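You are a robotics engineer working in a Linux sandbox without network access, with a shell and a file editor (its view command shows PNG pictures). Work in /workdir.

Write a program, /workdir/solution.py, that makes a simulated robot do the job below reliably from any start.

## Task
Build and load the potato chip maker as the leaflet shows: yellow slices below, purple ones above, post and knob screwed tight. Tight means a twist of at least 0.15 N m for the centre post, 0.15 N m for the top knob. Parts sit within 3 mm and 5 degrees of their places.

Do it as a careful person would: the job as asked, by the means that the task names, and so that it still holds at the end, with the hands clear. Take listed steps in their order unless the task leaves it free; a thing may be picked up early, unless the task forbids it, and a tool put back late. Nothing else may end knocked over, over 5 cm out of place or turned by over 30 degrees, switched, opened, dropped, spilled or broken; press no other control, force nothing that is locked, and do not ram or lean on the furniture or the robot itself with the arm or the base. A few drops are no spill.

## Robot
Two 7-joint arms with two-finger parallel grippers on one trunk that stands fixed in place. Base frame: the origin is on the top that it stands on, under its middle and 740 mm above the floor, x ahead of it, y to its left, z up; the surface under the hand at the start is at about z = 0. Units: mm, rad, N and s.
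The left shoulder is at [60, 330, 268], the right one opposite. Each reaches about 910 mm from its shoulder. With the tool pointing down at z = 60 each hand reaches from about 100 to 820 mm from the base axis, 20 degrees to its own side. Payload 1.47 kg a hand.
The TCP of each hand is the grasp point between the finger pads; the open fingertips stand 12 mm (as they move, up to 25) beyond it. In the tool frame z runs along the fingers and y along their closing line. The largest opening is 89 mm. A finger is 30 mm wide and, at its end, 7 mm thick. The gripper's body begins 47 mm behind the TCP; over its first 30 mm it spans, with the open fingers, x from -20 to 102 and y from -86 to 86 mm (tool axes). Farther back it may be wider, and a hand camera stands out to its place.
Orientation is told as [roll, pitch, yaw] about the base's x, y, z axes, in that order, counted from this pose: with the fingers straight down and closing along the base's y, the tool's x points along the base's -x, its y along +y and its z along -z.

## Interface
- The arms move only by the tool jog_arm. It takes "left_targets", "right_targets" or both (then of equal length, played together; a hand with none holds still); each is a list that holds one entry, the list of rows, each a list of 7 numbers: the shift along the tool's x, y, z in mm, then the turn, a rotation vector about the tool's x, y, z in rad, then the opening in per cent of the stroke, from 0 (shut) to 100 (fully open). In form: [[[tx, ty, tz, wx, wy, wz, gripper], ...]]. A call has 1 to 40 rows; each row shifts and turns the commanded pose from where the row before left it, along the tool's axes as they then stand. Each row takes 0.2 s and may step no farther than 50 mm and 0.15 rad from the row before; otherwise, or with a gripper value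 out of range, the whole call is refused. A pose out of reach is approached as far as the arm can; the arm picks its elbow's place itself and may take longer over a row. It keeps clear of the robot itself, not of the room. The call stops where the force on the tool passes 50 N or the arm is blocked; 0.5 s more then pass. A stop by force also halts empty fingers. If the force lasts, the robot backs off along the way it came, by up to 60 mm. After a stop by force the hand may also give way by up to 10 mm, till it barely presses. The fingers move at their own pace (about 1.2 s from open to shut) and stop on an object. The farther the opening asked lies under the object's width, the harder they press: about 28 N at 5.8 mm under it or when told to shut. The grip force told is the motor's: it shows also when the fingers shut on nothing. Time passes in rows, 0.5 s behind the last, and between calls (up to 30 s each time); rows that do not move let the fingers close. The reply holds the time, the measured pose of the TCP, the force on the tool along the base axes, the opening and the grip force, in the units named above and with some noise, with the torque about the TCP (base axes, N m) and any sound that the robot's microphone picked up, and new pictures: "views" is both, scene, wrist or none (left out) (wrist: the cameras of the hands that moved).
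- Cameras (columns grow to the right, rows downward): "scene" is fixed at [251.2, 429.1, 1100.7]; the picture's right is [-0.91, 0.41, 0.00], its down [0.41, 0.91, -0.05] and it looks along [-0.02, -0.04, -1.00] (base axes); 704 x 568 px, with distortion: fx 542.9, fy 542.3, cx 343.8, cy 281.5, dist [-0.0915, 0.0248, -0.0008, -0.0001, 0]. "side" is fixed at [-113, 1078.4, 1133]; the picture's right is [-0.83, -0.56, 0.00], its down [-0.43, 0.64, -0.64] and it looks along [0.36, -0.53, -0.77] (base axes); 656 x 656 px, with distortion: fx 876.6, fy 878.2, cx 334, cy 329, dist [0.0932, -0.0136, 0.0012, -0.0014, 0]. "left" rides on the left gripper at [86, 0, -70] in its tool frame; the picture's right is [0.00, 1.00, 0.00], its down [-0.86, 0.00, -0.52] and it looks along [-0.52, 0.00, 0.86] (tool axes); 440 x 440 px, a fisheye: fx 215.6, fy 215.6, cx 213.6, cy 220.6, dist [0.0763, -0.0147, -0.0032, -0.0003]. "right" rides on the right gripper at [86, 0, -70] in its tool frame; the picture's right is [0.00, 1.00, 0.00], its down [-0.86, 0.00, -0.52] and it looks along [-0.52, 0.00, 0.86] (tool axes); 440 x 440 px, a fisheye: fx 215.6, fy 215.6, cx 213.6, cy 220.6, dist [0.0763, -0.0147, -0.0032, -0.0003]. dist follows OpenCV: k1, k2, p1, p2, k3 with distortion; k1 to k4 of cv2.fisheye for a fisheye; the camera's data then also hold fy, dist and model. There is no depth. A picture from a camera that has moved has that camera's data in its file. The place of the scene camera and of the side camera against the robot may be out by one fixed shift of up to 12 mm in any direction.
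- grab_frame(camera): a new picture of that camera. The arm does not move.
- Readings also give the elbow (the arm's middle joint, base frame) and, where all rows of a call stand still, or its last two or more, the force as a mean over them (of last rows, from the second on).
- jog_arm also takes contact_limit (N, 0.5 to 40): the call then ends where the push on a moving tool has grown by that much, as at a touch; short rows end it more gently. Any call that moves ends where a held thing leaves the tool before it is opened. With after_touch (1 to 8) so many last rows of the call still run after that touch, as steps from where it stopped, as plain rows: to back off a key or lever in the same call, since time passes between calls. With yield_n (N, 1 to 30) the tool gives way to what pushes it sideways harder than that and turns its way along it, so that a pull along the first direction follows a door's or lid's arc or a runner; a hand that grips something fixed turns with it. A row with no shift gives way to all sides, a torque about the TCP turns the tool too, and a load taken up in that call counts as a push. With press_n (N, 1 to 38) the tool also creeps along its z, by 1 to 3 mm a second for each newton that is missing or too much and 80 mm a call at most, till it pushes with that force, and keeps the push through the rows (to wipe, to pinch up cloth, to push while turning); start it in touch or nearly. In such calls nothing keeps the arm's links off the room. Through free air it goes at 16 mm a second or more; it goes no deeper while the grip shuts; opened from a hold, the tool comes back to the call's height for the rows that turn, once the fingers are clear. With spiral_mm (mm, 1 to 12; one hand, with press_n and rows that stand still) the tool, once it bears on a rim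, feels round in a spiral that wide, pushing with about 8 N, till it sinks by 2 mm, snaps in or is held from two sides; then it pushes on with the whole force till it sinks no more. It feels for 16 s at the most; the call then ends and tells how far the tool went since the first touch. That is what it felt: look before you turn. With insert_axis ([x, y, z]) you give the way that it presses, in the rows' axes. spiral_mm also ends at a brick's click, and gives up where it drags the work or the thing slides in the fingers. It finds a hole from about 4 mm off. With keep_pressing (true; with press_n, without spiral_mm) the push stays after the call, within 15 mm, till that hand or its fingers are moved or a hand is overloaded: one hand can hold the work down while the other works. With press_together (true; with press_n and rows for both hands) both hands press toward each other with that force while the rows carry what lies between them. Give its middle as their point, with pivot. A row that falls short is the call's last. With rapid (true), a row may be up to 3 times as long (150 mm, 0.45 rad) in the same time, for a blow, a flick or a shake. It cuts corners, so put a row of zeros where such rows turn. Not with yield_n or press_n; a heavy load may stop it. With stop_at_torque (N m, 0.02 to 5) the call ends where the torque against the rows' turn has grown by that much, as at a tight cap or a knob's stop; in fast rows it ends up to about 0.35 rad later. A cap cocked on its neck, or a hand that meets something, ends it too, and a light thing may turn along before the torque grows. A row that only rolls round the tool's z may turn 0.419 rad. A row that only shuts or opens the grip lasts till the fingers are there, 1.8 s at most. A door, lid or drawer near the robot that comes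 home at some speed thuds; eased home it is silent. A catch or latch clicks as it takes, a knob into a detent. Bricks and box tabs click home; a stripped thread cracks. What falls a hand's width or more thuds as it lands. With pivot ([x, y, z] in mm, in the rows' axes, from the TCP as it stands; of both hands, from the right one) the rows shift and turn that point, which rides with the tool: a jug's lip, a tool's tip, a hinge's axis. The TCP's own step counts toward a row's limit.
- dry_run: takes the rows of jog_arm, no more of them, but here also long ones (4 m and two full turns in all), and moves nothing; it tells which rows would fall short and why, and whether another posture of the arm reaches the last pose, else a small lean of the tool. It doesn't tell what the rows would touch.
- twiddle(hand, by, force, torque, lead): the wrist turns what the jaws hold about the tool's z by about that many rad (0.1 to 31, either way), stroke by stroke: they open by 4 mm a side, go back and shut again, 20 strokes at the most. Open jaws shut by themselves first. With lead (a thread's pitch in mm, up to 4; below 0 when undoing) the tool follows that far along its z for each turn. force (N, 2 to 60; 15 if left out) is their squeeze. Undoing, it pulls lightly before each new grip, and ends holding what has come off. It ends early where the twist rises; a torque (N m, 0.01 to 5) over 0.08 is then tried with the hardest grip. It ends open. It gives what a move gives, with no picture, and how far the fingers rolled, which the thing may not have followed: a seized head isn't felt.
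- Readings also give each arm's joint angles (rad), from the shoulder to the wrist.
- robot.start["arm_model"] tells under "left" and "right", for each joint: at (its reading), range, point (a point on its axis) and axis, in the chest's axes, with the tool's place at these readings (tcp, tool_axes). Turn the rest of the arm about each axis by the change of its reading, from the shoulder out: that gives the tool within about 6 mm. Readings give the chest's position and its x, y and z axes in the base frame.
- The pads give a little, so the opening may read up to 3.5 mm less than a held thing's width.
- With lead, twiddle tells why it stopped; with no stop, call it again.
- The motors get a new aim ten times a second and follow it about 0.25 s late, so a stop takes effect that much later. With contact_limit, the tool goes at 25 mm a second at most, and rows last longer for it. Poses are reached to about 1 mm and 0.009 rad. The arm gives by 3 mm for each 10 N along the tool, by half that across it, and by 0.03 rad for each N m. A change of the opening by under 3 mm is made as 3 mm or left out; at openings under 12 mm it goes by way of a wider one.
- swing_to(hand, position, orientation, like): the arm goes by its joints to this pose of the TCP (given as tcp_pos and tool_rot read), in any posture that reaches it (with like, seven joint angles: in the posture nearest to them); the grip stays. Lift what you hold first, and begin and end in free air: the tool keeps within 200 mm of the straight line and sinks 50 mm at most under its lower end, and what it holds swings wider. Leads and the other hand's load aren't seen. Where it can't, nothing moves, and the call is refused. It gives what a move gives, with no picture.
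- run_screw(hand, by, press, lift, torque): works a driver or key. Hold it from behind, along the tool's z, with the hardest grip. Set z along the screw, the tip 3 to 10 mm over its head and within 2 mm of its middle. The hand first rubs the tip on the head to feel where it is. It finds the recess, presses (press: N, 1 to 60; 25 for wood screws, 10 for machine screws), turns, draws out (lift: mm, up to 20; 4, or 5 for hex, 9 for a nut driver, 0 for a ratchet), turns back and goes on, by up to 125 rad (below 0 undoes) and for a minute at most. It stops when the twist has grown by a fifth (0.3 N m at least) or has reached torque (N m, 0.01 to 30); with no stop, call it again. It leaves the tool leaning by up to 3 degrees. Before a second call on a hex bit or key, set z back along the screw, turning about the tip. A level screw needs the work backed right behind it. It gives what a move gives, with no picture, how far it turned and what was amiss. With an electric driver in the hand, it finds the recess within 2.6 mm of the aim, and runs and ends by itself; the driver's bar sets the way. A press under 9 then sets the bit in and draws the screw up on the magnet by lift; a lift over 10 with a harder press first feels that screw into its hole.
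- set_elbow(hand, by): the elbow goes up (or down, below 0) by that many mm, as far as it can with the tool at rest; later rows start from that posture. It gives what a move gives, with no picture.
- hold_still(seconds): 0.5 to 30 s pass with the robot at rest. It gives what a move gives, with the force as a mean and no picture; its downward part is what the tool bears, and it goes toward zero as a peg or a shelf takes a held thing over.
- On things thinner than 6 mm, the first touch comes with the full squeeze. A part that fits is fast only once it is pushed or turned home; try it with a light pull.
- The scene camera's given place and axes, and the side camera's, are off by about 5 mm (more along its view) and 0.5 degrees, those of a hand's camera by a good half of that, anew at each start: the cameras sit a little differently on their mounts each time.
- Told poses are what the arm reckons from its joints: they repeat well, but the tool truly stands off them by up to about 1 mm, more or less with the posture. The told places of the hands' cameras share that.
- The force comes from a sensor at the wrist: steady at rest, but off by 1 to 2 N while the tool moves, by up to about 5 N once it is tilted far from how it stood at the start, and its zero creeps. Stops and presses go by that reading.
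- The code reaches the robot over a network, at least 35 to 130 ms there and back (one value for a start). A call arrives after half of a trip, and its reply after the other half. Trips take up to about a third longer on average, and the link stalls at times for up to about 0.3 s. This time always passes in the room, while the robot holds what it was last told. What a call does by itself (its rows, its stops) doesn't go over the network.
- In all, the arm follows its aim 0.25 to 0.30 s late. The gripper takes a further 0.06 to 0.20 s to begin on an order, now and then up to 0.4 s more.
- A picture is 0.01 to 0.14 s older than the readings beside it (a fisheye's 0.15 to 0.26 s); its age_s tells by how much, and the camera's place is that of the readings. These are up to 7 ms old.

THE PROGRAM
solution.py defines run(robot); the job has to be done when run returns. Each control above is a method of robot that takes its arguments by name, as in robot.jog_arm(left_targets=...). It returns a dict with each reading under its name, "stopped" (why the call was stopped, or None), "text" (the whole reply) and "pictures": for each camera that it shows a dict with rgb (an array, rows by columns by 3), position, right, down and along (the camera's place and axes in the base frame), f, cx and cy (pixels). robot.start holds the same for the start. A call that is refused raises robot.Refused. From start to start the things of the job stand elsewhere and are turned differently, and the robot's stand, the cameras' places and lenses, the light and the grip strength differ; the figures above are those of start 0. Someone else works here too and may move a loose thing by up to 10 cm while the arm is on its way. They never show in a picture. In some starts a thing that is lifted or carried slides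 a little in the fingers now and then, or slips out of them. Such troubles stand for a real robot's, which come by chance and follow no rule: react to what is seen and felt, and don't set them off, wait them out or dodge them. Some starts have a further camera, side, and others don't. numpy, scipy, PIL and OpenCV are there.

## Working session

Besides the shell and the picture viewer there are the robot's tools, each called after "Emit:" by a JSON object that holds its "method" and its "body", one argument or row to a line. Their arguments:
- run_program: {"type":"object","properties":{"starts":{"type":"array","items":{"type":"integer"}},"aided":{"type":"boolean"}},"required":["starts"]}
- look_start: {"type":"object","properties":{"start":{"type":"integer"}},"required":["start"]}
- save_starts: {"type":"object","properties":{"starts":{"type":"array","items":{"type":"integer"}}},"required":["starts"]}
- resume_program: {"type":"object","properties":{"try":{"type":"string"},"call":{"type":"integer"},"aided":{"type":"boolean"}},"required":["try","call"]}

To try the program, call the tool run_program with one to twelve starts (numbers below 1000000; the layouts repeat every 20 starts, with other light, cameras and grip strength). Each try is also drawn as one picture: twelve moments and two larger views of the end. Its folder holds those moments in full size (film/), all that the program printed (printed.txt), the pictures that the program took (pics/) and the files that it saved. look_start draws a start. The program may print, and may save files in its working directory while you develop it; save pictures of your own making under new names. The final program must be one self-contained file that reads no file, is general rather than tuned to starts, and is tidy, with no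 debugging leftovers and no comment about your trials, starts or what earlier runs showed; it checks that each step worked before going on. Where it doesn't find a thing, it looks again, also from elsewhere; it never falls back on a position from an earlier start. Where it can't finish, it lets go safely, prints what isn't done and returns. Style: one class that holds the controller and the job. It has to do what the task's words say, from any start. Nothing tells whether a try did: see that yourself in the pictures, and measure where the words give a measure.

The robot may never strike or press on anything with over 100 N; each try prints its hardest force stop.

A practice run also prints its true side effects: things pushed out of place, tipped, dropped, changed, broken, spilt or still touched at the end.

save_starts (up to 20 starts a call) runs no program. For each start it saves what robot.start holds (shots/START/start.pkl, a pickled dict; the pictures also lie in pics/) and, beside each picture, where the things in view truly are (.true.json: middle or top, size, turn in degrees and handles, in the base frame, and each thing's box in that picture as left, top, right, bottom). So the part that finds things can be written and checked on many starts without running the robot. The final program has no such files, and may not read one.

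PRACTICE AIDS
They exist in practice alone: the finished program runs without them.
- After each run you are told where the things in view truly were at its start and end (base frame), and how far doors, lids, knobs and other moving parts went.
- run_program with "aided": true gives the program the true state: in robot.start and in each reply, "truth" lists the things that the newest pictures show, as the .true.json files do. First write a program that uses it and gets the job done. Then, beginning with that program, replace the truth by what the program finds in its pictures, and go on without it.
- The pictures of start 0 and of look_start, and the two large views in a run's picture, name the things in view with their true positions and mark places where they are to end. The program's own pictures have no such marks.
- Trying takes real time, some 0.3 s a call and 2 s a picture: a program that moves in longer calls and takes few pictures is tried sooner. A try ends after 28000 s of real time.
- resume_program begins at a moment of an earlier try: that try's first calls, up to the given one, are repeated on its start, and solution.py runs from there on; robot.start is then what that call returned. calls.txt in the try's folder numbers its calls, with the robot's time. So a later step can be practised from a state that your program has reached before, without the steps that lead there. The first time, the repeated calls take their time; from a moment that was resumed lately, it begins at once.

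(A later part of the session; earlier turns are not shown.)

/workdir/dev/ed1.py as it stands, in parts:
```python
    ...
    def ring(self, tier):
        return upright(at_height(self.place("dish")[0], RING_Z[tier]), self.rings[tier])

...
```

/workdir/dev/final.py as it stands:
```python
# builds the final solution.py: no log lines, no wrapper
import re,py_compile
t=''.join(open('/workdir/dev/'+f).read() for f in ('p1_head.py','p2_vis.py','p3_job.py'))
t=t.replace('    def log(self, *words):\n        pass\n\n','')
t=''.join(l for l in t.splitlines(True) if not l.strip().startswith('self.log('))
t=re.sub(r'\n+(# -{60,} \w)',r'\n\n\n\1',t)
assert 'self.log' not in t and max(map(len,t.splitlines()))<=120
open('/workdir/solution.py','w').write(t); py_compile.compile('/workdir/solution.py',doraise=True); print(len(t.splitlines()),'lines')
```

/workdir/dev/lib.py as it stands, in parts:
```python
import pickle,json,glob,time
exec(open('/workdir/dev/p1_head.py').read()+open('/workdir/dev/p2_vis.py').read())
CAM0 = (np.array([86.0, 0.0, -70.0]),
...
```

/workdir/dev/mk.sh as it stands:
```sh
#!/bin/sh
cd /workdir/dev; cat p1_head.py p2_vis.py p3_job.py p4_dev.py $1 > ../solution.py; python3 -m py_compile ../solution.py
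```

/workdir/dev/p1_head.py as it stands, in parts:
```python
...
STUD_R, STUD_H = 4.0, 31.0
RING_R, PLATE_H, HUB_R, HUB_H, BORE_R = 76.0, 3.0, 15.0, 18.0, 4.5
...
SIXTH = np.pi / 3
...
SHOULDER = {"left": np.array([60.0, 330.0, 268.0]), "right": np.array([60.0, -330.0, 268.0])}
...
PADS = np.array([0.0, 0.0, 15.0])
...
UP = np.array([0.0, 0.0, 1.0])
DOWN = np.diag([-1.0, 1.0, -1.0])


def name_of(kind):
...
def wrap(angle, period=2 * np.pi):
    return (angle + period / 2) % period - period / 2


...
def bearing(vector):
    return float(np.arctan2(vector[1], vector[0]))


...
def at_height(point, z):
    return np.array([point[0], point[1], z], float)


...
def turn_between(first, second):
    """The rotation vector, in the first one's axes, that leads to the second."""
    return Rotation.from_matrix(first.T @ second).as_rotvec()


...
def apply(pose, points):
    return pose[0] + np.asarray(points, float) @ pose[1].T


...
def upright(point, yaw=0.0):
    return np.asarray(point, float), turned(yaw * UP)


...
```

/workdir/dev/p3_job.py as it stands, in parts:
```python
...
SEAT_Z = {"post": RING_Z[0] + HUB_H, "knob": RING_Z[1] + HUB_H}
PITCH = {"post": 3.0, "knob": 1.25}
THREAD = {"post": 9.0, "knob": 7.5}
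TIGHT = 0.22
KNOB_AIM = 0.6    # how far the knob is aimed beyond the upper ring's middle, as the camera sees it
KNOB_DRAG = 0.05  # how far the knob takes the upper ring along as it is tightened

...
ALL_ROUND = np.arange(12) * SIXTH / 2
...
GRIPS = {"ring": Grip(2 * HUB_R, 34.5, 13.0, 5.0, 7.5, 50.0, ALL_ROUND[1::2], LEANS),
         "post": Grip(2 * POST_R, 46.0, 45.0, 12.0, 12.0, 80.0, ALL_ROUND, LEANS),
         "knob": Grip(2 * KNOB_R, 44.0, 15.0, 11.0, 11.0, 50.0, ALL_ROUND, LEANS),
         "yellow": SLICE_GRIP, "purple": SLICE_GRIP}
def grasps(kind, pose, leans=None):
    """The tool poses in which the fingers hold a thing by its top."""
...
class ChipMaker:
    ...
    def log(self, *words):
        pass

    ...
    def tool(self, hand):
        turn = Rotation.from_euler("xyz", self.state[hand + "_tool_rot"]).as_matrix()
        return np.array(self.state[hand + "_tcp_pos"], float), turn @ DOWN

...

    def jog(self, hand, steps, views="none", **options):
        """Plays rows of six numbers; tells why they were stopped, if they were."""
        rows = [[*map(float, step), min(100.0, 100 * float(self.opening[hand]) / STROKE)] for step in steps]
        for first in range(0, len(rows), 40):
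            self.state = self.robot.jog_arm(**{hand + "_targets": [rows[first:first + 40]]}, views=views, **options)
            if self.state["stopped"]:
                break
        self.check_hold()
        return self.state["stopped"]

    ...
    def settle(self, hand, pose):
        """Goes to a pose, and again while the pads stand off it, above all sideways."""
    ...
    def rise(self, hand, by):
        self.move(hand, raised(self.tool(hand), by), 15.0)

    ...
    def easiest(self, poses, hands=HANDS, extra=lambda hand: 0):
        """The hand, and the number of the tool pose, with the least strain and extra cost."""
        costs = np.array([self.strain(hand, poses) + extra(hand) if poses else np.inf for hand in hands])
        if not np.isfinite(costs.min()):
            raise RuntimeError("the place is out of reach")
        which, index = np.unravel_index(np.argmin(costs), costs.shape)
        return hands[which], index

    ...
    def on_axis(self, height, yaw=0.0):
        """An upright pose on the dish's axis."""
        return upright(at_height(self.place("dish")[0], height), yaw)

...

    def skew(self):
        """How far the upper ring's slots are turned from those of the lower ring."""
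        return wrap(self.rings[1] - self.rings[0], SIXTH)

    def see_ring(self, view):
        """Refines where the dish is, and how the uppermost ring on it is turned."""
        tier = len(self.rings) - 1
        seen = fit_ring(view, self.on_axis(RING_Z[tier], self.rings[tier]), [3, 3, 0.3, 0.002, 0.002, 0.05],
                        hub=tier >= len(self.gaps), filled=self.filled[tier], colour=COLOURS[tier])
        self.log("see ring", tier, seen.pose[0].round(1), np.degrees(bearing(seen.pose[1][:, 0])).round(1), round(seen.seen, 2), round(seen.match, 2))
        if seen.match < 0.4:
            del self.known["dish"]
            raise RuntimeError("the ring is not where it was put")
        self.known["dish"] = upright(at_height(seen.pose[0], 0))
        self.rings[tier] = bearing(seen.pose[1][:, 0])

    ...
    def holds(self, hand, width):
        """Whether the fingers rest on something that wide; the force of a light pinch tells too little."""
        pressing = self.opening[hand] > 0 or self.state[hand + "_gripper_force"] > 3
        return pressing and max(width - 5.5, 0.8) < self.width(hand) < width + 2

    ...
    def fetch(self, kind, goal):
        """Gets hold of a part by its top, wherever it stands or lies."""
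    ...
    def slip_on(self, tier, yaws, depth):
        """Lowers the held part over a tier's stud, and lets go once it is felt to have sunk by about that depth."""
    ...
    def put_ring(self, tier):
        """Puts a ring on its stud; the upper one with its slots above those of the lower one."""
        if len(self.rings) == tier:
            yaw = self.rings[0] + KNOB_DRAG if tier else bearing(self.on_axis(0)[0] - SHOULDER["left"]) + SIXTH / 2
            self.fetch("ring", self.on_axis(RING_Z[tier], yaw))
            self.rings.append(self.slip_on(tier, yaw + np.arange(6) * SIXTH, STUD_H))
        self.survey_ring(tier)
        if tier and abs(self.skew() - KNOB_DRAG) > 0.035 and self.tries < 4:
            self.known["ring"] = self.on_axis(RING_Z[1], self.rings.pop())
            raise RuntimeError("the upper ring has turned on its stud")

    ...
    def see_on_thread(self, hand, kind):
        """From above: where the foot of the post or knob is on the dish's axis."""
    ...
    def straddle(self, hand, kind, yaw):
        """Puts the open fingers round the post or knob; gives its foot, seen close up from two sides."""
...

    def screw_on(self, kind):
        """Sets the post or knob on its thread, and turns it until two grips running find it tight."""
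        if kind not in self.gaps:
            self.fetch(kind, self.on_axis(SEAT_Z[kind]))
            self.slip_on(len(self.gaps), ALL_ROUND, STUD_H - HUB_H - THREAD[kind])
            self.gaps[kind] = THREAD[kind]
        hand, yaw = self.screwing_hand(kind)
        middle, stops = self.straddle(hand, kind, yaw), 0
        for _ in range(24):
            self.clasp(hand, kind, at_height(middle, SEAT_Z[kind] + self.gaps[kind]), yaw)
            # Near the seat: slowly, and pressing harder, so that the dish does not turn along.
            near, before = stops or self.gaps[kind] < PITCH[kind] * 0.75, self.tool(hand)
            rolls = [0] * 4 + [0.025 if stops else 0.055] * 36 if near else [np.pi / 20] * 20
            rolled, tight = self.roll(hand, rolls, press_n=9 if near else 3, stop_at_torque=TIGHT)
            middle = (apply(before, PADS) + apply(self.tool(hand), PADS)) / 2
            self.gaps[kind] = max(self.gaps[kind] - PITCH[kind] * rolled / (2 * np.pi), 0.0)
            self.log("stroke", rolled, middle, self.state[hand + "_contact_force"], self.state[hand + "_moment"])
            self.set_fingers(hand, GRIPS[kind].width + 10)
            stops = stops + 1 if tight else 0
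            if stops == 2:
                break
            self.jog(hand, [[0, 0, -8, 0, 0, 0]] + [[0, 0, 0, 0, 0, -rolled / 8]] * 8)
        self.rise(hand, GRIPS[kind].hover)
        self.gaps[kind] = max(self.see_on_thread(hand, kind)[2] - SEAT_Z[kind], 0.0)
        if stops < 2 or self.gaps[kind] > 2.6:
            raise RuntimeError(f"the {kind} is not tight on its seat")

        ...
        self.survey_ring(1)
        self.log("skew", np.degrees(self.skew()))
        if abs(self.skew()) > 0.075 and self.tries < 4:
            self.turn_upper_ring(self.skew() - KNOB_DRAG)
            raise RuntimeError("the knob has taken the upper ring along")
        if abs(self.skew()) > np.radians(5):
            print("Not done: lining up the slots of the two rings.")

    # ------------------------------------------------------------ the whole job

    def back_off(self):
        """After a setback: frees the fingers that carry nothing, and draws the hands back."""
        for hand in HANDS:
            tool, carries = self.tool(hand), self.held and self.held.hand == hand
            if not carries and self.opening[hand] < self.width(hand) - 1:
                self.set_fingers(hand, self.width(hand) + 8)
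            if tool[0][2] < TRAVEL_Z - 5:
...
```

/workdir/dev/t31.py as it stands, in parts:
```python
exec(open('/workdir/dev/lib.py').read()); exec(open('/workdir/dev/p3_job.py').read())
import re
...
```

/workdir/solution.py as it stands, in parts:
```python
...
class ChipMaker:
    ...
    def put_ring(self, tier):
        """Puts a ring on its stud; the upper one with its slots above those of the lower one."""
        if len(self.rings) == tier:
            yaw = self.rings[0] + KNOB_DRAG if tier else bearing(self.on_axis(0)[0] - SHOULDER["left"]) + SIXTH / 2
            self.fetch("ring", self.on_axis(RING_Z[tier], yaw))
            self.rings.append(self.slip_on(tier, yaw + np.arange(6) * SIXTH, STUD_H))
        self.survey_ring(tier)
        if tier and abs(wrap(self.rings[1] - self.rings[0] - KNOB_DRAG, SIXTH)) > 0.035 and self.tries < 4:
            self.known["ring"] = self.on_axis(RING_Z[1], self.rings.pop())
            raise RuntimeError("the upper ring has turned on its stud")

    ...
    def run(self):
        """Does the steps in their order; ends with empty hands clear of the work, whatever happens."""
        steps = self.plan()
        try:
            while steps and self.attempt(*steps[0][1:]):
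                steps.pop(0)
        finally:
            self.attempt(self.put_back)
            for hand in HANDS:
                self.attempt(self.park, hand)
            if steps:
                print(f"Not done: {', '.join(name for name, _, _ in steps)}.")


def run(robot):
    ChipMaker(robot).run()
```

```bash
cd /workdir && cp dev/p3_job.py dev/p3_lineup.bak && cp dev/p3_v9.bak dev/p3_job.py && python3 - <<'EOF'
p='/workdir/dev/p3_job.py'; t=open(p).read()
def rep(a,b):
    global t
    assert t.count(a)==1,(t.count(a),a); t=t.replace(a,b)
rep('''        if tier and abs(wrap(self.rings[1] - self.rings[0] - KNOB_DRAG, SIXTH)) > 0.035 and self.tries < 4:''',
    '''        if tier and abs(self.skew() - KNOB_DRAG) > 0.035 and self.tries < 4:''')
rep('''    def see_ring(self, view):
''','''    def skew(self):
        """How far the upper ring's slots are turned from those of the lower ring."""
        return wrap(self.rings[1] - self.rings[0], SIXTH)

    def see_ring(self, view):
''')
rep('''TIGHT = 0.22
''','''TIGHT, SEATED, FIRM = 0.15, 0.22, 0.28  # twists: the least to last, the peak that tells the seat, and the aim
''')
rep('KNOB_DRAG = 0.05  #','KNOB_DRAG = 0.09  #')
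rep('''    def jog(self, hand, steps''','''    def twist(self, hand):
        return float(self.state[hand + "_moment"][2])

    def jog(self, hand, steps''')
a=t.index('    def screw_on(self, kind):'); b=t.index('    # ------------------------------------------------------------ the whole job')
t=t[:a]+'''    def run_down(self, hand, kind):
        """Turns the gripped post or knob by one stroke; tells whether it has come to its seat."""
        # Near the seat: slowly, and pressing harder, so that the dish does not turn along.
        near = self.gaps[kind] < PITCH[kind] * 0.75
        rolls = [0] * 4 + [0.055] * 36 if near else [np.pi / 20] * 20
        stopped = self.jog(hand, np.outer(rolls, ROLL), press_n=9 if near else 3, stop_at_torque=SEATED)
        return "torque" in (stopped or "")

    def tighten(self, hand, kind, zero):
        """Turns the seated post or knob on in short steps until it is firm; gives the most twist that lasted."""
        twist = 0.0
        self.jog(hand, np.zeros((4, 6)), press_n=9)
        for _ in range(7):
            self.jog(hand, [ROLL * 0.09 / PITCH[kind]], press_n=9)
            twist = max(twist, self.twist(hand) - zero)
            self.log("twist", self.twist(hand) - zero, self.state[hand + "_contact_force"], self.tool(hand)[0][2])
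            if twist >= FIRM:
                break
        return twist

    def screw_on(self, kind):
        """Sets the post or knob on its thread, and turns it until it is firm or the fingers get it no tighter."""
        if kind not in self.gaps:
            self.fetch(kind, self.on_axis(SEAT_Z[kind]))
            self.slip_on(len(self.gaps), ALL_ROUND, STUD_H - HUB_H - THREAD[kind])
            self.gaps[kind] = THREAD[kind]
        hand, _ = self.easiest(grasps(kind, self.on_axis(SEAT_Z[kind]), (0,)))
        yaw = bearing(self.on_axis(0)[0] - SHOULDER[hand]) - np.pi / 2
        middle, seated, twists = self.straddle(hand, kind, yaw), False, []
        for _ in range(24):
            self.settle(hand, grasps(kind, upright(at_height(middle, SEAT_Z[kind] + self.gaps[kind]), yaw))[0])
            zero = self.twist(hand)
            self.set_fingers(hand, 0.0)
            if not self.holds(hand, GRIPS[kind].width):
                raise RuntimeError(f"the fingers missed the {kind}")
            before = self.tool(hand)
            twists = [*twists, self.tighten(hand, kind, zero)] if seated else []
            seated = twists[-1] > TIGHT / 2 if twists else self.run_down(hand, kind)
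            rolled = wrap(turn_between(before[1], self.tool(hand)[1])[2] - 2) + 2
            middle = (apply(before, PADS) + apply(self.tool(hand), PADS)) / 2
            self.gaps[kind] = max(self.gaps[kind] - PITCH[kind] * rolled / (2 * np.pi), 0.0)
            self.log("stroke", rolled, middle, self.state[hand + "_gripper_force"], zero, twists)
            self.set_fingers(hand, GRIPS[kind].width + 10)
            if len(twists) == 3 or max(twists, default=0) >= FIRM:
                break
            self.jog(hand, [[0, 0, -8, 0, 0, 0]] + [ROLL * -rolled / 8] * 8)
        self.rise(hand, GRIPS[kind].hover)
        self.gaps[kind] = max(self.see_on_thread(hand, kind)[2] - SEAT_Z[kind], 0.0)
        if max(twists, default=0) < TIGHT or self.gaps[kind] > 2.6:
            raise RuntimeError(f"the {kind} is not tight on its seat")
        print(f"The {kind} is tight at {max(twists):.2f} N m.")

'''+t[b:]
rep('''                print(f"Not done: {', '.join(name for name, _, _ in steps)}.")
''','''                print(f"Not done: {', '.join(name for name, _, _ in steps)}.")
            elif abs(self.skew()) > np.radians(5):
                print("Not done: lining up the rings' slots, for the knob has taken the upper ring along.")
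''')
open(p,'w').write(t)
p='/workdir/dev/p1_head.py'; t=open(p).read()
if 'ROLL' not in t:
    rep('DOWN = np.diag([-1.0, 1.0, -1.0])\n','DOWN = np.diag([-1.0, 1.0, -1.0])\nROLL = np.eye(6)[5]\n'); open(p,'w').write(t)
EOF
cat > dev/_rigid.py <<'EOF'

def dev_hook(job):
    def watch(s,name,k,d):
        pass
    old=job.set_fingers
    def set_fingers(hand,opening):
        old(hand,opening)
        if 36<opening<38 and job.gaps and list(job.gaps.values())[-1]<0.7:
            job.jog(hand,np.zeros((1,6)),views='both')
            job.log('TRUE',' '.join('%s %d'%(t['name'][-4:]+('U' if t['centre'][2]>80 else ''),t.get('yaw')) for t in job.state.get('truth') or [] if t['name'][-4:] in ('dish','post','knob','ring') and t['centre'][2]>15))
    job.set_fingers=set_fingers
    plan=[p for p in job.plan() if p[1].__name__!='load']; job.plan=lambda:plan
    plan.insert(4,("see",job.survey_ring,0)); plan.append(("see",job.survey_ring,1))
EOF
dev/mk.sh _rigid.py
```

```text
(no output)
```

Emit:
{"method": "run_program", "body": {
  "starts": [816,822,825,829,831,838],
  "aided": true
}}

```text
start 816: the program ran to its end; ended at 554 s after 343 calls; force stops 0; side effects: none; picture: runs/092_start816/film.png
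truly, at the start (base frame, mm): drip dish middle [285.0, 307.0, 21.0], turned -11.0 degrees; slotted ring middle [167.0, -130.0, 13.0], turned -88.0 degrees; yellow potato slice middle [179.0, 522.0, 28.0], turned -81.0 degrees; yellow potato slice middle [222.0, 529.0, 28.0], turned -81.0 degrees; yellow potato slice middle [265.0, 536.0, 28.0], turned -81.0 degrees; yellow potato slice middle [309.0, 543.0, 28.0], turned -81.0 degrees; yellow potato slice middle [352.0, 550.0, 28.0], turned -81.0 degrees; yellow potato slice middle [396.0, 557.0, 28.0], turned -81.0 degrees; slotted ring middle [315.0, -36.0, 13.0], turned -88.0 degrees; purple potato slice middle [166.0, 601.0, 28.0], turned -81.0 degrees; purple potato slice middle [209.0, 608.0, 28.0], turned -81.0 degrees; purple potato slice middle [253.0, 615.0, 28.0], turned -81.0 degrees; purple potato slice middle [296.0, 622.0, 28.0], turned -81.0 degrees; purple potato slice middle [340.0, 629.0, 28.0], turned -81.0 degrees; purple potato slice middle [383.0, 636.0, 28.0], turned -81.0 degrees; centre post middle [334.0, -165.0, 49.0], turned 92.0 degrees
truly, at the end (base frame, mm): drip dish middle [286.0, 307.0, 21.0], turned -10.0 degrees; slotted ring middle [287.0, 307.0, 95.0], turned -91.0 degrees; yellow potato slice middle [179.0, 522.0, 28.0], turned -81.0 degrees; yellow potato slice middle [222.0, 529.0, 28.0], turned -81.0 degrees; yellow potato slice middle [265.0, 536.0, 28.0], turned -81.0 degrees; yellow potato slice middle [309.0, 543.0, 28.0], turned -81.0 degrees; yellow potato slice middle [352.0, 550.0, 28.0], turned -81.0 degrees; yellow potato slice middle [396.0, 557.0, 28.0], turned -81.0 degrees; slotted ring middle [285.0, 308.0, 19.0], turned -28.0 degrees; purple potato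 slice middle [166.0, 601.0, 28.0], turned -81.0 degrees; purple potato slice middle [209.0, 608.0, 28.0], turned -81.0 degrees; purple potato slice middle [253.0, 615.0, 28.0], turned -81.0 degrees; purple potato slice middle [296.0, 622.0, 28.0], turned -81.0 degrees; purple potato slice middle [340.0, 629.0, 28.0], turned -81.0 degrees; purple potato slice middle [383.0, 636.0, 28.0], turned -81.0 degrees; centre post middle [286.0, 307.0, 72.0], turned 139.0 degrees
The post is tight at 0.32 N m.
The knob is tight at 0.31 N m.

start 822: the program ran to its end; ended at 582 s after 360 calls; force stops 0; side effects: none; picture: runs/092_start822/film.png
truly, at the start (base frame, mm): drip dish middle [326.0, -33.0, 21.0], turned -166.0 degrees; slotted ring middle [243.0, -446.0, 13.0], turned -79.0 degrees; yellow potato slice middle [217.0, 249.0, 28.0], turned -85.0 degrees; yellow potato slice middle [261.0, 252.0, 28.0], turned -85.0 degrees; yellow potato slice middle [305.0, 256.0, 28.0], turned -85.0 degrees; yellow potato slice middle [349.0, 260.0, 28.0], turned -85.0 degrees; yellow potato slice middle [393.0, 263.0, 28.0], turned -85.0 degrees; yellow potato slice middle [436.0, 267.0, 28.0], turned -85.0 degrees; slotted ring middle [373.0, -328.0, 13.0], turned -79.0 degrees; purple potato slice middle [210.0, 328.0, 28.0], turned -85.0 degrees; purple potato slice middle [254.0, 332.0, 28.0], turned -85.0 degrees; purple potato slice middle [298.0, 336.0, 28.0], turned -85.0 degrees; purple potato slice middle [342.0, 339.0, 28.0], turned -85.0 degrees; purple potato slice middle [386.0, 343.0, 28.0], turned -85.0 degrees; purple potato slice middle [430.0, 347.0, 28.0], turned -85.0 degrees; centre post middle [413.0, -453.0, 49.0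], turned 101.0 degrees
truly, at the end (base frame, mm): drip dish middle [325.0, -32.0, 21.0], turned -166.0 degrees; slotted ring middle [325.0, -32.0, 19.0], turned 38.0 degrees; yellow potato slice middle [217.0, 249.0, 28.0], turned -85.0 degrees; yellow potato slice middle [261.0, 252.0, 28.0], turned -85.0 degrees; yellow potato slice middle [305.0, 256.0, 28.0], turned -85.0 degrees; yellow potato slice middle [349.0, 260.0, 28.0], turned -85.0 degrees; yellow potato slice middle [393.0, 263.0, 28.0], turned -85.0 degrees; yellow potato slice middle [436.0, 267.0, 28.0], turned -85.0 degrees; slotted ring middle [325.0, -32.0, 95.0], turned -22.0 degrees; purple potato slice middle [210.0, 328.0, 28.0], turned -85.0 degrees; purple potato slice middle [254.0, 332.0, 28.0], turned -85.0 degrees; purple potato slice middle [298.0, 336.0, 28.0], turned -85.0 degrees; purple potato slice middle [342.0, 339.0, 28.0], turned -85.0 degrees; purple potato slice middle [386.0, 343.0, 28.0], turned -85.0 degrees; purple potato slice middle [430.0, 347.0, 28.0], turned -85.0 degrees; centre post middle [325.0, -32.0, 72.0], turned 180.0 degrees
The post is tight at 0.33 N m.
The knob is tight at 0.32 N m.

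start 825: the program ran to its end; ended at 542 s after 318 calls; force stops 0; side effects: none; picture: runs/092_start825/film.png
truly, at the start (base frame, mm): drip dish middle [281.0, 147.0, 21.0], turned 54.0 degrees; slotted ring middle [234.0, -209.0, 13.0], turned -93.0 degrees; yellow potato slice middle [173.0, 512.0, 28.0], turned -98.0 degrees; yellow potato slice middle [217.0, 506.0, 28.0], turned -98.0 degrees; yellow potato slice middle [260.0, 500.0, 28.0], turned -98.0 degrees; yellow potato slice middle [304.0, 494.0, 28.0], turned -98.0 degrees; yellow potato slice middle [348.0, 488.0, 28.0], turned -98.0 degrees; yellow potato slice middle [391.0, 482.0, 28.0], turned -98.0 degrees; slotted ring middle [390.0, -128.0, 13.0], turned -93.0 degrees; purple potato slice middle [184.0, 591.0, 28.0], turned -98.0 degrees; purple potato slice middle [228.0, 585.0, 28.0], turned -98.0 degrees; purple potato slice middle [271.0, 579.0, 28.0], turned -98.0 degrees; purple potato slice middle [315.0, 573.0, 28.0], turned -98.0 degrees; purple potato slice middle [358.0, 567.0, 28.0], turned -98.0 degrees; purple potato slice middle [402.0, 561.0, 28.0], turned -98.0 degrees; centre post middle [397.0, -259.0, 49.0], turned 87.0 degrees
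truly, at the end (base frame, mm): drip dish middle [281.0, 147.0, 21.0], turned 53.0 degrees; slotted ring middle [282.0, 146.0, 95.0], turned -67.0 degrees; yellow potato slice middle [173.0, 512.0, 28.0], turned -98.0 degrees; yellow potato slice middle [217.0, 506.0, 28.0], turned -98.0 degrees; yellow potato slice middle [260.0, 500.0, 28.0], turned -98.0 degrees; yellow potato slice middle [304.0, 494.0, 28.0], turned -98.0 degrees; yellow potato slice middle [348.0, 488.0, 28.0], turned -98.0 degrees; yellow potato slice middle [391.0, 482.0, 28.0], turned -98.0 degrees; slotted ring middle [282.0, 146.0, 19.0], turned -68.0 degrees; purple potato slice middle [184.0, 591.0, 28.0], turned -98.0 degrees; purple potato slice middle [228.0, 585.0, 28.0], turned -98.0 degrees; purple potato slice middle [271.0, 579.0, 28.0], turned -98.0 degrees; purple potato slice middle [315.0, 573.0, 28.0], turned -98.0 degrees; purple potato slice middle [358.0, 567.0, 28.0], turned -98.0 degrees; purple potato slice middle [402.0, 561.0, 28.0], turned -98.0 degrees; centre post middle [281.0, 147.0, 72.0], turned 136.0 degrees
The post is tight at 0.31 N m.
The knob is tight at 0.31 N m.

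start 829: the program ran to its end; ended at 568 s after 346 calls; force stops 0; side effects: none; picture: runs/092_start829/film.png
truly, at the start (base frame, mm): drip dish middle [357.0, 194.0, 21.0], turned -19.0 degrees; slotted ring middle [270.0, -244.0, 13.0], turned -100.0 degrees; yellow potato slice middle [226.0, 488.0, 28.0], turned -101.0 degrees; yellow potato slice middle [269.0, 480.0, 28.0], turned -101.0 degrees; yellow potato slice middle [312.0, 471.0, 28.0], turned -101.0 degrees; yellow potato slice middle [355.0, 463.0, 28.0], turned -101.0 degrees; yellow potato slice middle [399.0, 455.0, 28.0], turned -101.0 degrees; yellow potato slice middle [442.0, 447.0, 28.0], turned -101.0 degrees; slotted ring middle [434.0, -183.0, 13.0], turned -100.0 degrees; purple potato slice middle [241.0, 566.0, 28.0], turned -101.0 degrees; purple potato slice middle [284.0, 558.0, 28.0], turned -101.0 degrees; purple potato slice middle [327.0, 550.0, 28.0], turned -101.0 degrees; purple potato slice middle [370.0, 542.0, 28.0], turned -101.0 degrees; purple potato slice middle [413.0, 533.0, 28.0], turned -101.0 degrees; purple potato slice middle [457.0, 525.0, 28.0], turned -101.0 degrees; centre post middle [425.0, -313.0, 49.0], turned 80.0 degrees
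truly, at the end (base frame, mm): drip dish middle [357.0, 195.0, 21.0], turned -20.0 degrees; slotted ring middle [358.0, 195.0, 95.0], turned -54.0 degrees; yellow potato slice middle [226.0, 488.0, 28.0], turned -101.0 degrees; yellow potato slice middle [269.0, 480.0, 28.0], turned -101.0 degrees; yellow potato slice middle [312.0, 471.0, 28.0], turned -101.0 degrees; yellow potato slice middle [355.0, 463.0, 28.0], turned -101.0 degrees; yellow potato slice middle [399.0, 455.0, 28.0], turned -101.0 degrees; yellow potato slice middle [442.0, 447.0, 28.0], turned -101.0 degrees; slotted ring middle [358.0, 195.0, 19.0], turned -54.0 degrees; purple potato slice middle [241.0, 566.0, 28.0], turned -101.0 degrees; purple potato slice middle [284.0, 558.0, 28.0], turned -101.0 degrees; purple potato slice middle [327.0, 550.0, 28.0], turned -101.0 degrees; purple potato slice middle [370.0, 542.0, 28.0], turned -101.0 degrees; purple potato slice middle [413.0, 533.0, 28.0], turned -101.0 degrees; purple potato slice middle [457.0, 525.0, 28.0], turned -101.0 degrees; centre post middle [357.0, 195.0, 72.0], turned 129.0 degrees
The post is tight at 0.28 N m.
The knob is tight at 0.29 N m.

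start 831: the program ran to its end; ended at 554 s after 329 calls; force stops 0; side effects: none; picture: runs/092_start831/film.png
truly, at the start (base frame, mm): drip dish middle [340.0, 137.0, 21.0], turned 78.0 degrees; slotted ring middle [234.0, -412.0, 13.0], turned -87.0 degrees; yellow potato slice middle [226.0, 325.0, 28.0], turned -88.0 degrees; yellow potato slice middle [270.0, 326.0, 28.0], turned -88.0 degrees; yellow potato slice middle [313.0, 328.0, 28.0], turned -88.0 degrees; yellow potato slice middle [357.0, 329.0, 28.0], turned -88.0 degrees; yellow potato slice middle [401.0, 331.0, 28.0], turned -88.0 degrees; yellow potato slice middle [445.0, 332.0, 28.0], turned -88.0 degrees; slotted ring middle [380.0, -316.0, 13.0], turned -87.0 degrees; purple potato slice middle [223.0, 405.0, 28.0], turned -88.0 degrees; purple potato slice middle [267.0, 406.0, 28.0], turned -88.0 degrees; purple potato slice middle [311.0, 407.0, 28.0], turned -88.0 degrees; purple potato slice middle [355.0, 409.0, 28.0], turned -88.0 degrees; purple potato slice middle [399.0, 410.0, 28.0], turned -88.0 degrees; purple potato slice middle [443.0, 412.0, 28.0], turned -88.0 degrees; centre post middle [401.0, -445.0, 49.0], turned 93.0 degrees
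truly, at the end (base frame, mm): drip dish middle [338.0, 138.0, 21.0], turned 77.0 degrees; slotted ring middle [338.0, 138.0, 19.0], turned -5.0 degrees; yellow potato slice middle [226.0, 325.0, 28.0], turned -88.0 degrees; yellow potato slice middle [270.0, 326.0, 28.0], turned -88.0 degrees; yellow potato slice middle [313.0, 328.0, 28.0], turned -88.0 degrees; yellow potato slice middle [357.0, 329.0, 28.0], turned -88.0 degrees; yellow potato slice middle [401.0, 331.0, 28.0], turned -88.0 degrees; yellow potato slice middle [445.0, 332.0, 28.0], turned -88.0 degrees; slotted ring middle [338.0, 138.0, 95.0], turned -65.0 degrees; purple potato slice middle [223.0, 405.0, 28.0], turned -88.0 degrees; purple potato slice middle [267.0, 406.0, 28.0], turned -88.0 degrees; purple potato slice middle [311.0, 407.0, 28.0], turned -88.0 degrees; purple potato slice middle [355.0, 409.0, 28.0], turned -88.0 degrees; purple potato slice middle [399.0, 410.0, 28.0], turned -88.0 degrees; purple potato slice middle [443.0, 412.0, 28.0], turned -88.0 degrees; centre post middle [338.0, 138.0, 72.0], turned 171.0 degrees
The post is tight at 0.28 N m.
The knob is tight at 0.29 N m.

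start 838: the program ran to its end; ended at 527 s after 327 calls; force stops 0; side effects: none; picture: runs/092_start838/film.png
truly, at the start (base frame, mm): drip dish middle [343.0, 99.0, 21.0], turned 169.0 degrees; slotted ring middle [255.0, -406.0, 13.0], turned -92.0 degrees; yellow potato slice middle [244.0, 330.0, 28.0], turned -86.0 degrees; yellow potato slice middle [288.0, 333.0, 28.0], turned -86.0 degrees; yellow potato slice middle [332.0, 337.0, 28.0], turned -86.0 degrees; yellow potato slice middle [375.0, 340.0, 28.0], turned -86.0 degrees; yellow potato slice middle [419.0, 343.0, 28.0], turned -86.0 degrees; yellow potato slice middle [463.0, 347.0, 28.0], turned -86.0 degrees; slotted ring middle [407.0, -321.0, 13.0], turned -92.0 degrees; purple potato slice middle [238.0, 410.0, 28.0], turned -86.0 degrees; purple potato slice middle [282.0, 413.0, 28.0], turned -86.0 degrees; purple potato slice middle [326.0, 417.0, 28.0], turned -86.0 degrees; purple potato slice middle [369.0, 420.0, 28.0], turned -86.0 degrees; purple potato slice middle [413.0, 423.0, 28.0], turned -86.0 degrees; purple potato slice middle [457.0, 426.0, 28.0], turned -86.0 degrees; centre post middle [418.0, -451.0, 49.0], turned 88.0 degrees
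truly, at the end (base frame, mm): drip dish middle [341.0, 99.0, 21.0], turned 169.0 degrees; slotted ring middle [341.0, 99.0, 19.0], turned -9.0 degrees; yellow potato slice middle [244.0, 330.0, 28.0], turned -86.0 degrees; yellow potato slice middle [288.0, 333.0, 28.0], turned -86.0 degrees; yellow potato slice middle [332.0, 337.0, 28.0], turned -86.0 degrees; yellow potato slice middle [375.0, 340.0, 28.0], turned -86.0 degrees; yellow potato slice middle [419.0, 343.0, 28.0], turned -86.0 degrees; yellow potato slice middle [463.0, 347.0, 28.0], turned -86.0 degrees; slotted ring middle [341.0, 99.0, 95.0], turned -8.0 degrees; purple potato slice middle [238.0, 410.0, 28.0], turned -86.0 degrees; purple potato slice middle [282.0, 413.0, 28.0], turned -86.0 degrees; purple potato slice middle [326.0, 417.0, 28.0], turned -86.0 degrees; purple potato slice middle [369.0, 420.0, 28.0], turned -86.0 degrees; purple potato slice middle [413.0, 423.0, 28.0], turned -86.0 degrees; purple potato slice middle [457.0, 426.0, 28.0], turned -86.0 degrees; centre post middle [341.0, 99.0, 72.0], turned 168.0 degrees
The post is tight at 0.32 N m.
The knob is tight at 0.30 N m.
```

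```bash
cd /workdir && cp dev/final_v5.py solution.py; cat > dev/tw.py <<'EOF'
import re,glob,sys
for run in sorted(glob.glob(f'/workdir/runs/{sys.argv[1]}_*')):
    print(run[-12:]); L=open(run+'/log.txt').read()
    for part in L.split('STEP ')[1:]:
        if not part.startswith('screw_on') or 'stroke' not in part: continue
        o=[]
        for l in part.splitlines():
            w=l.split('] ',1)[-1].split()
            if w[:1]==['twist']: o.append(w[1][1:] if w[1][0]=='0' else w[1])
            if w[:1]==['stroke'] and float(w[1])<1.9: o.append('(r%s)'%w[1]); g=l.split(']')[2].split()[0]
            if w[:1]==['TRUE']: o.append('<'+' '.join(a[0]+a[4:]+b for a,b in zip(w[1::2],w[2::2]))+'>')
        print('  ',part.split()[1],'grip',g,*o[max(0,[i for i,x in enumerate(o) if x[0]=='('][0]-1):])
EOF
python3 dev/tw.py $(ls runs | tail -1 | cut -c1-3)
```

```text
092_start816
   post grip 25.1 <d-11 r-30 p-147> (r1.25) <d-10 r-29 p143> .32 (r0.02) <d-10 r-29 p142>
   knob grip 25.2 <d-10 rU-83 r-29 p142> (r1.42) <d-10 rU-90 r-28 p141> .16 .13 .24 .31 (r0.28) <d-10 rU-91 r-28 p139>
092_start822
   post grip 27.9 <d-166 r38 p-104> (r1.26) <d-166 r38 p-175> .33 (r0.02) <d-166 r38 p-176>
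   knob grip 27.9 <d-166 r38 rU-17 p-176> (r1.22) <d-166 r38 rU-19 p-178> .25 .26 .26 .22 .2 .16 .09 (r0.51) <d-166 r38 rU-22 p-180> .32 (r0.06) <d-166 r38 rU-22 p180>
092_start825
   post grip 25.0 <d53 r-69 p-150> (r1.24) <d53 r-68 p142> .13 .31 (r0.05) <d53 r-68 p140>
   knob grip 25.1 <d53 rU-63 r-68 p140> (r1.21) <d53 rU-65 r-68 p138> .24 .31 (r0.13) <d53 rU-67 r-68 p136>
092_start829
   post grip 20.3 <d-19 r-54 p-154> (r1.26) <d-19 r-53 p136> .2 .26 .28 (r0.08) <d-19 r-53 p134>
   knob grip 19.9 <d-19 rU-48 r-54 p134> (r1.41) <d-19 rU-51 r-54 p132> .11 .1 .23 .23 .29 (r0.35) <d-20 rU-54 r-54 p129>
092_start831
   post grip 27.7 <d78 r-4 p-112> (r1.27) <d78 r-4 p178> .28 (r0.02) <d78 r-4 p177>
   knob grip 27.6 <d78 r-4 rU-59 p177> (r1.51) <d78 r-4 rU-62 p174> .23 .2 .24 .26 .29 (r0.35) <d77 r-5 rU-65 p171>
092_start838
   post grip 27.9 <d169 r-9 p-116> (r1.24) <d170 r-8 p174> .32 (r0.02) <d170 r-8 p173>
   knob grip 28.3 <d170 r-9 rU-3 p173> (r1.17) <d169 r-9 rU-6 p170> .23 .3 (r0.13) <d169 r-9 rU-8 p168>
```

```bash
cd /workdir && python3 dev/final.py && cp solution.py dev/final_v6.py && wc solution.py && diff dev/final_v5.py dev/final_v6.py
```

```text
1698 lines
 1698 10355 85785 solution.py
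38a39
> ROLL = np.eye(6)[5]
697c698
< TIGHT = 0.22
---
> TIGHT, SEATED, FIRM = 0.15, 0.22, 0.28  # twists: the least to last, the peak that tells the seat, and the aim
699c700
< KNOB_DRAG = 0.05  # how far the knob takes the upper ring along as it is tightened
---
> KNOB_DRAG = 0.09  # how far the knob takes the upper ring along as it is tightened
814a816,818
>     def twist(self, hand):
>         return float(self.state[hand + "_moment"][2])
> 
1054a1059,1062
>     def skew(self):
>         """How far the upper ring's slots are turned from those of the lower ring."""
>         return wrap(self.rings[1] - self.rings[0], SIXTH)
> 
1475c1483
<         if tier and abs(wrap(self.rings[1] - self.rings[0] - KNOB_DRAG, SIXTH)) > 0.035 and self.tries < 4:
---
>         if tier and abs(self.skew() - KNOB_DRAG) > 0.035 and self.tries < 4:
1581a1590,1608
>     def run_down(self, hand, kind):
>         """Turns the gripped post or knob by one stroke; tells whether it has come to its seat."""
>         # Near the seat: slowly, and pressing harder, so that the dish does not turn along.
>         near = self.gaps[kind] < PITCH[kind] * 0.75
>         rolls = [0] * 4 + [0.055] * 36 if near else [np.pi / 20] * 20
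>         stopped = self.jog(hand, np.outer(rolls, ROLL), press_n=9 if near else 3, stop_at_torque=SEATED)
>         return "torque" in (stopped or "")
> 
>     def tighten(self, hand, kind, zero):
>         """Turns the seated post or knob on in short steps until it is firm; gives the most twist that lasted."""
>         twist = 0.0
>         self.jog(hand, np.zeros((4, 6)), press_n=9)
>         for _ in range(7):
>             self.jog(hand, [ROLL * 0.09 / PITCH[kind]], press_n=9)
>             twist = max(twist, self.twist(hand) - zero)
>             if twist >= FIRM:
>                 break
>         return twist
> 
1583c1610
<         """Sets the post or knob on its thread, and turns it until two grips running find it tight."""
---
>         """Sets the post or knob on its thread, and turns it until it is firm or the fingers get it no tighter."""
1590c1617
<         middle, stops = self.straddle(hand, kind, yaw), 0
---
>         middle, seated, twists = self.straddle(hand, kind, yaw), False, []
1592a1620
>             zero = self.twist(hand)
1596,1599c1624,1626
<             # Near the seat: slowly, and pressing harder, so that the dish does not turn along.
<             near, before = stops or self.gaps[kind] < PITCH[kind] * 0.75, self.tool(hand)
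<             rolls = [0] * 4 + [0.025 if stops else 0.055] * 36 if near else [np.pi / 20] * 20
<             stopped = self.jog(hand, np.outer(rolls, np.eye(6)[5]), press_n=9 if near else 3, stop_at_torque=TIGHT)
---
>             before = self.tool(hand)
>             twists = [*twists, self.tighten(hand, kind, zero)] if seated else []
>             seated = twists[-1] > TIGHT / 2 if twists else self.run_down(hand, kind)
1604,1605c1631
<             stops = stops + 1 if stopped and "torque" in stopped else 0
<             if stops == 2:
---
>             if len(twists) == 3 or max(twists, default=0) >= FIRM:
1607c1633
<             self.jog(hand, [[0, 0, -8, 0, 0, 0]] + [[0, 0, 0, 0, 0, -rolled / 8]] * 8)
---
>             self.jog(hand, [[0, 0, -8, 0, 0, 0]] + [ROLL * -rolled / 8] * 8)
1610c1636
<         if stops < 2 or self.gaps[kind] > 2.6:
---
>         if max(twists, default=0) < TIGHT or self.gaps[kind] > 2.6:
1611a1638
>         print(f"The {kind} is tight at {max(twists):.2f} N m.")
1665a1693,1694
>             elif abs(self.skew()) > np.radians(5):
>                 print("Not done: lining up the rings' slots, for the knob has taken the upper ring along.")
```

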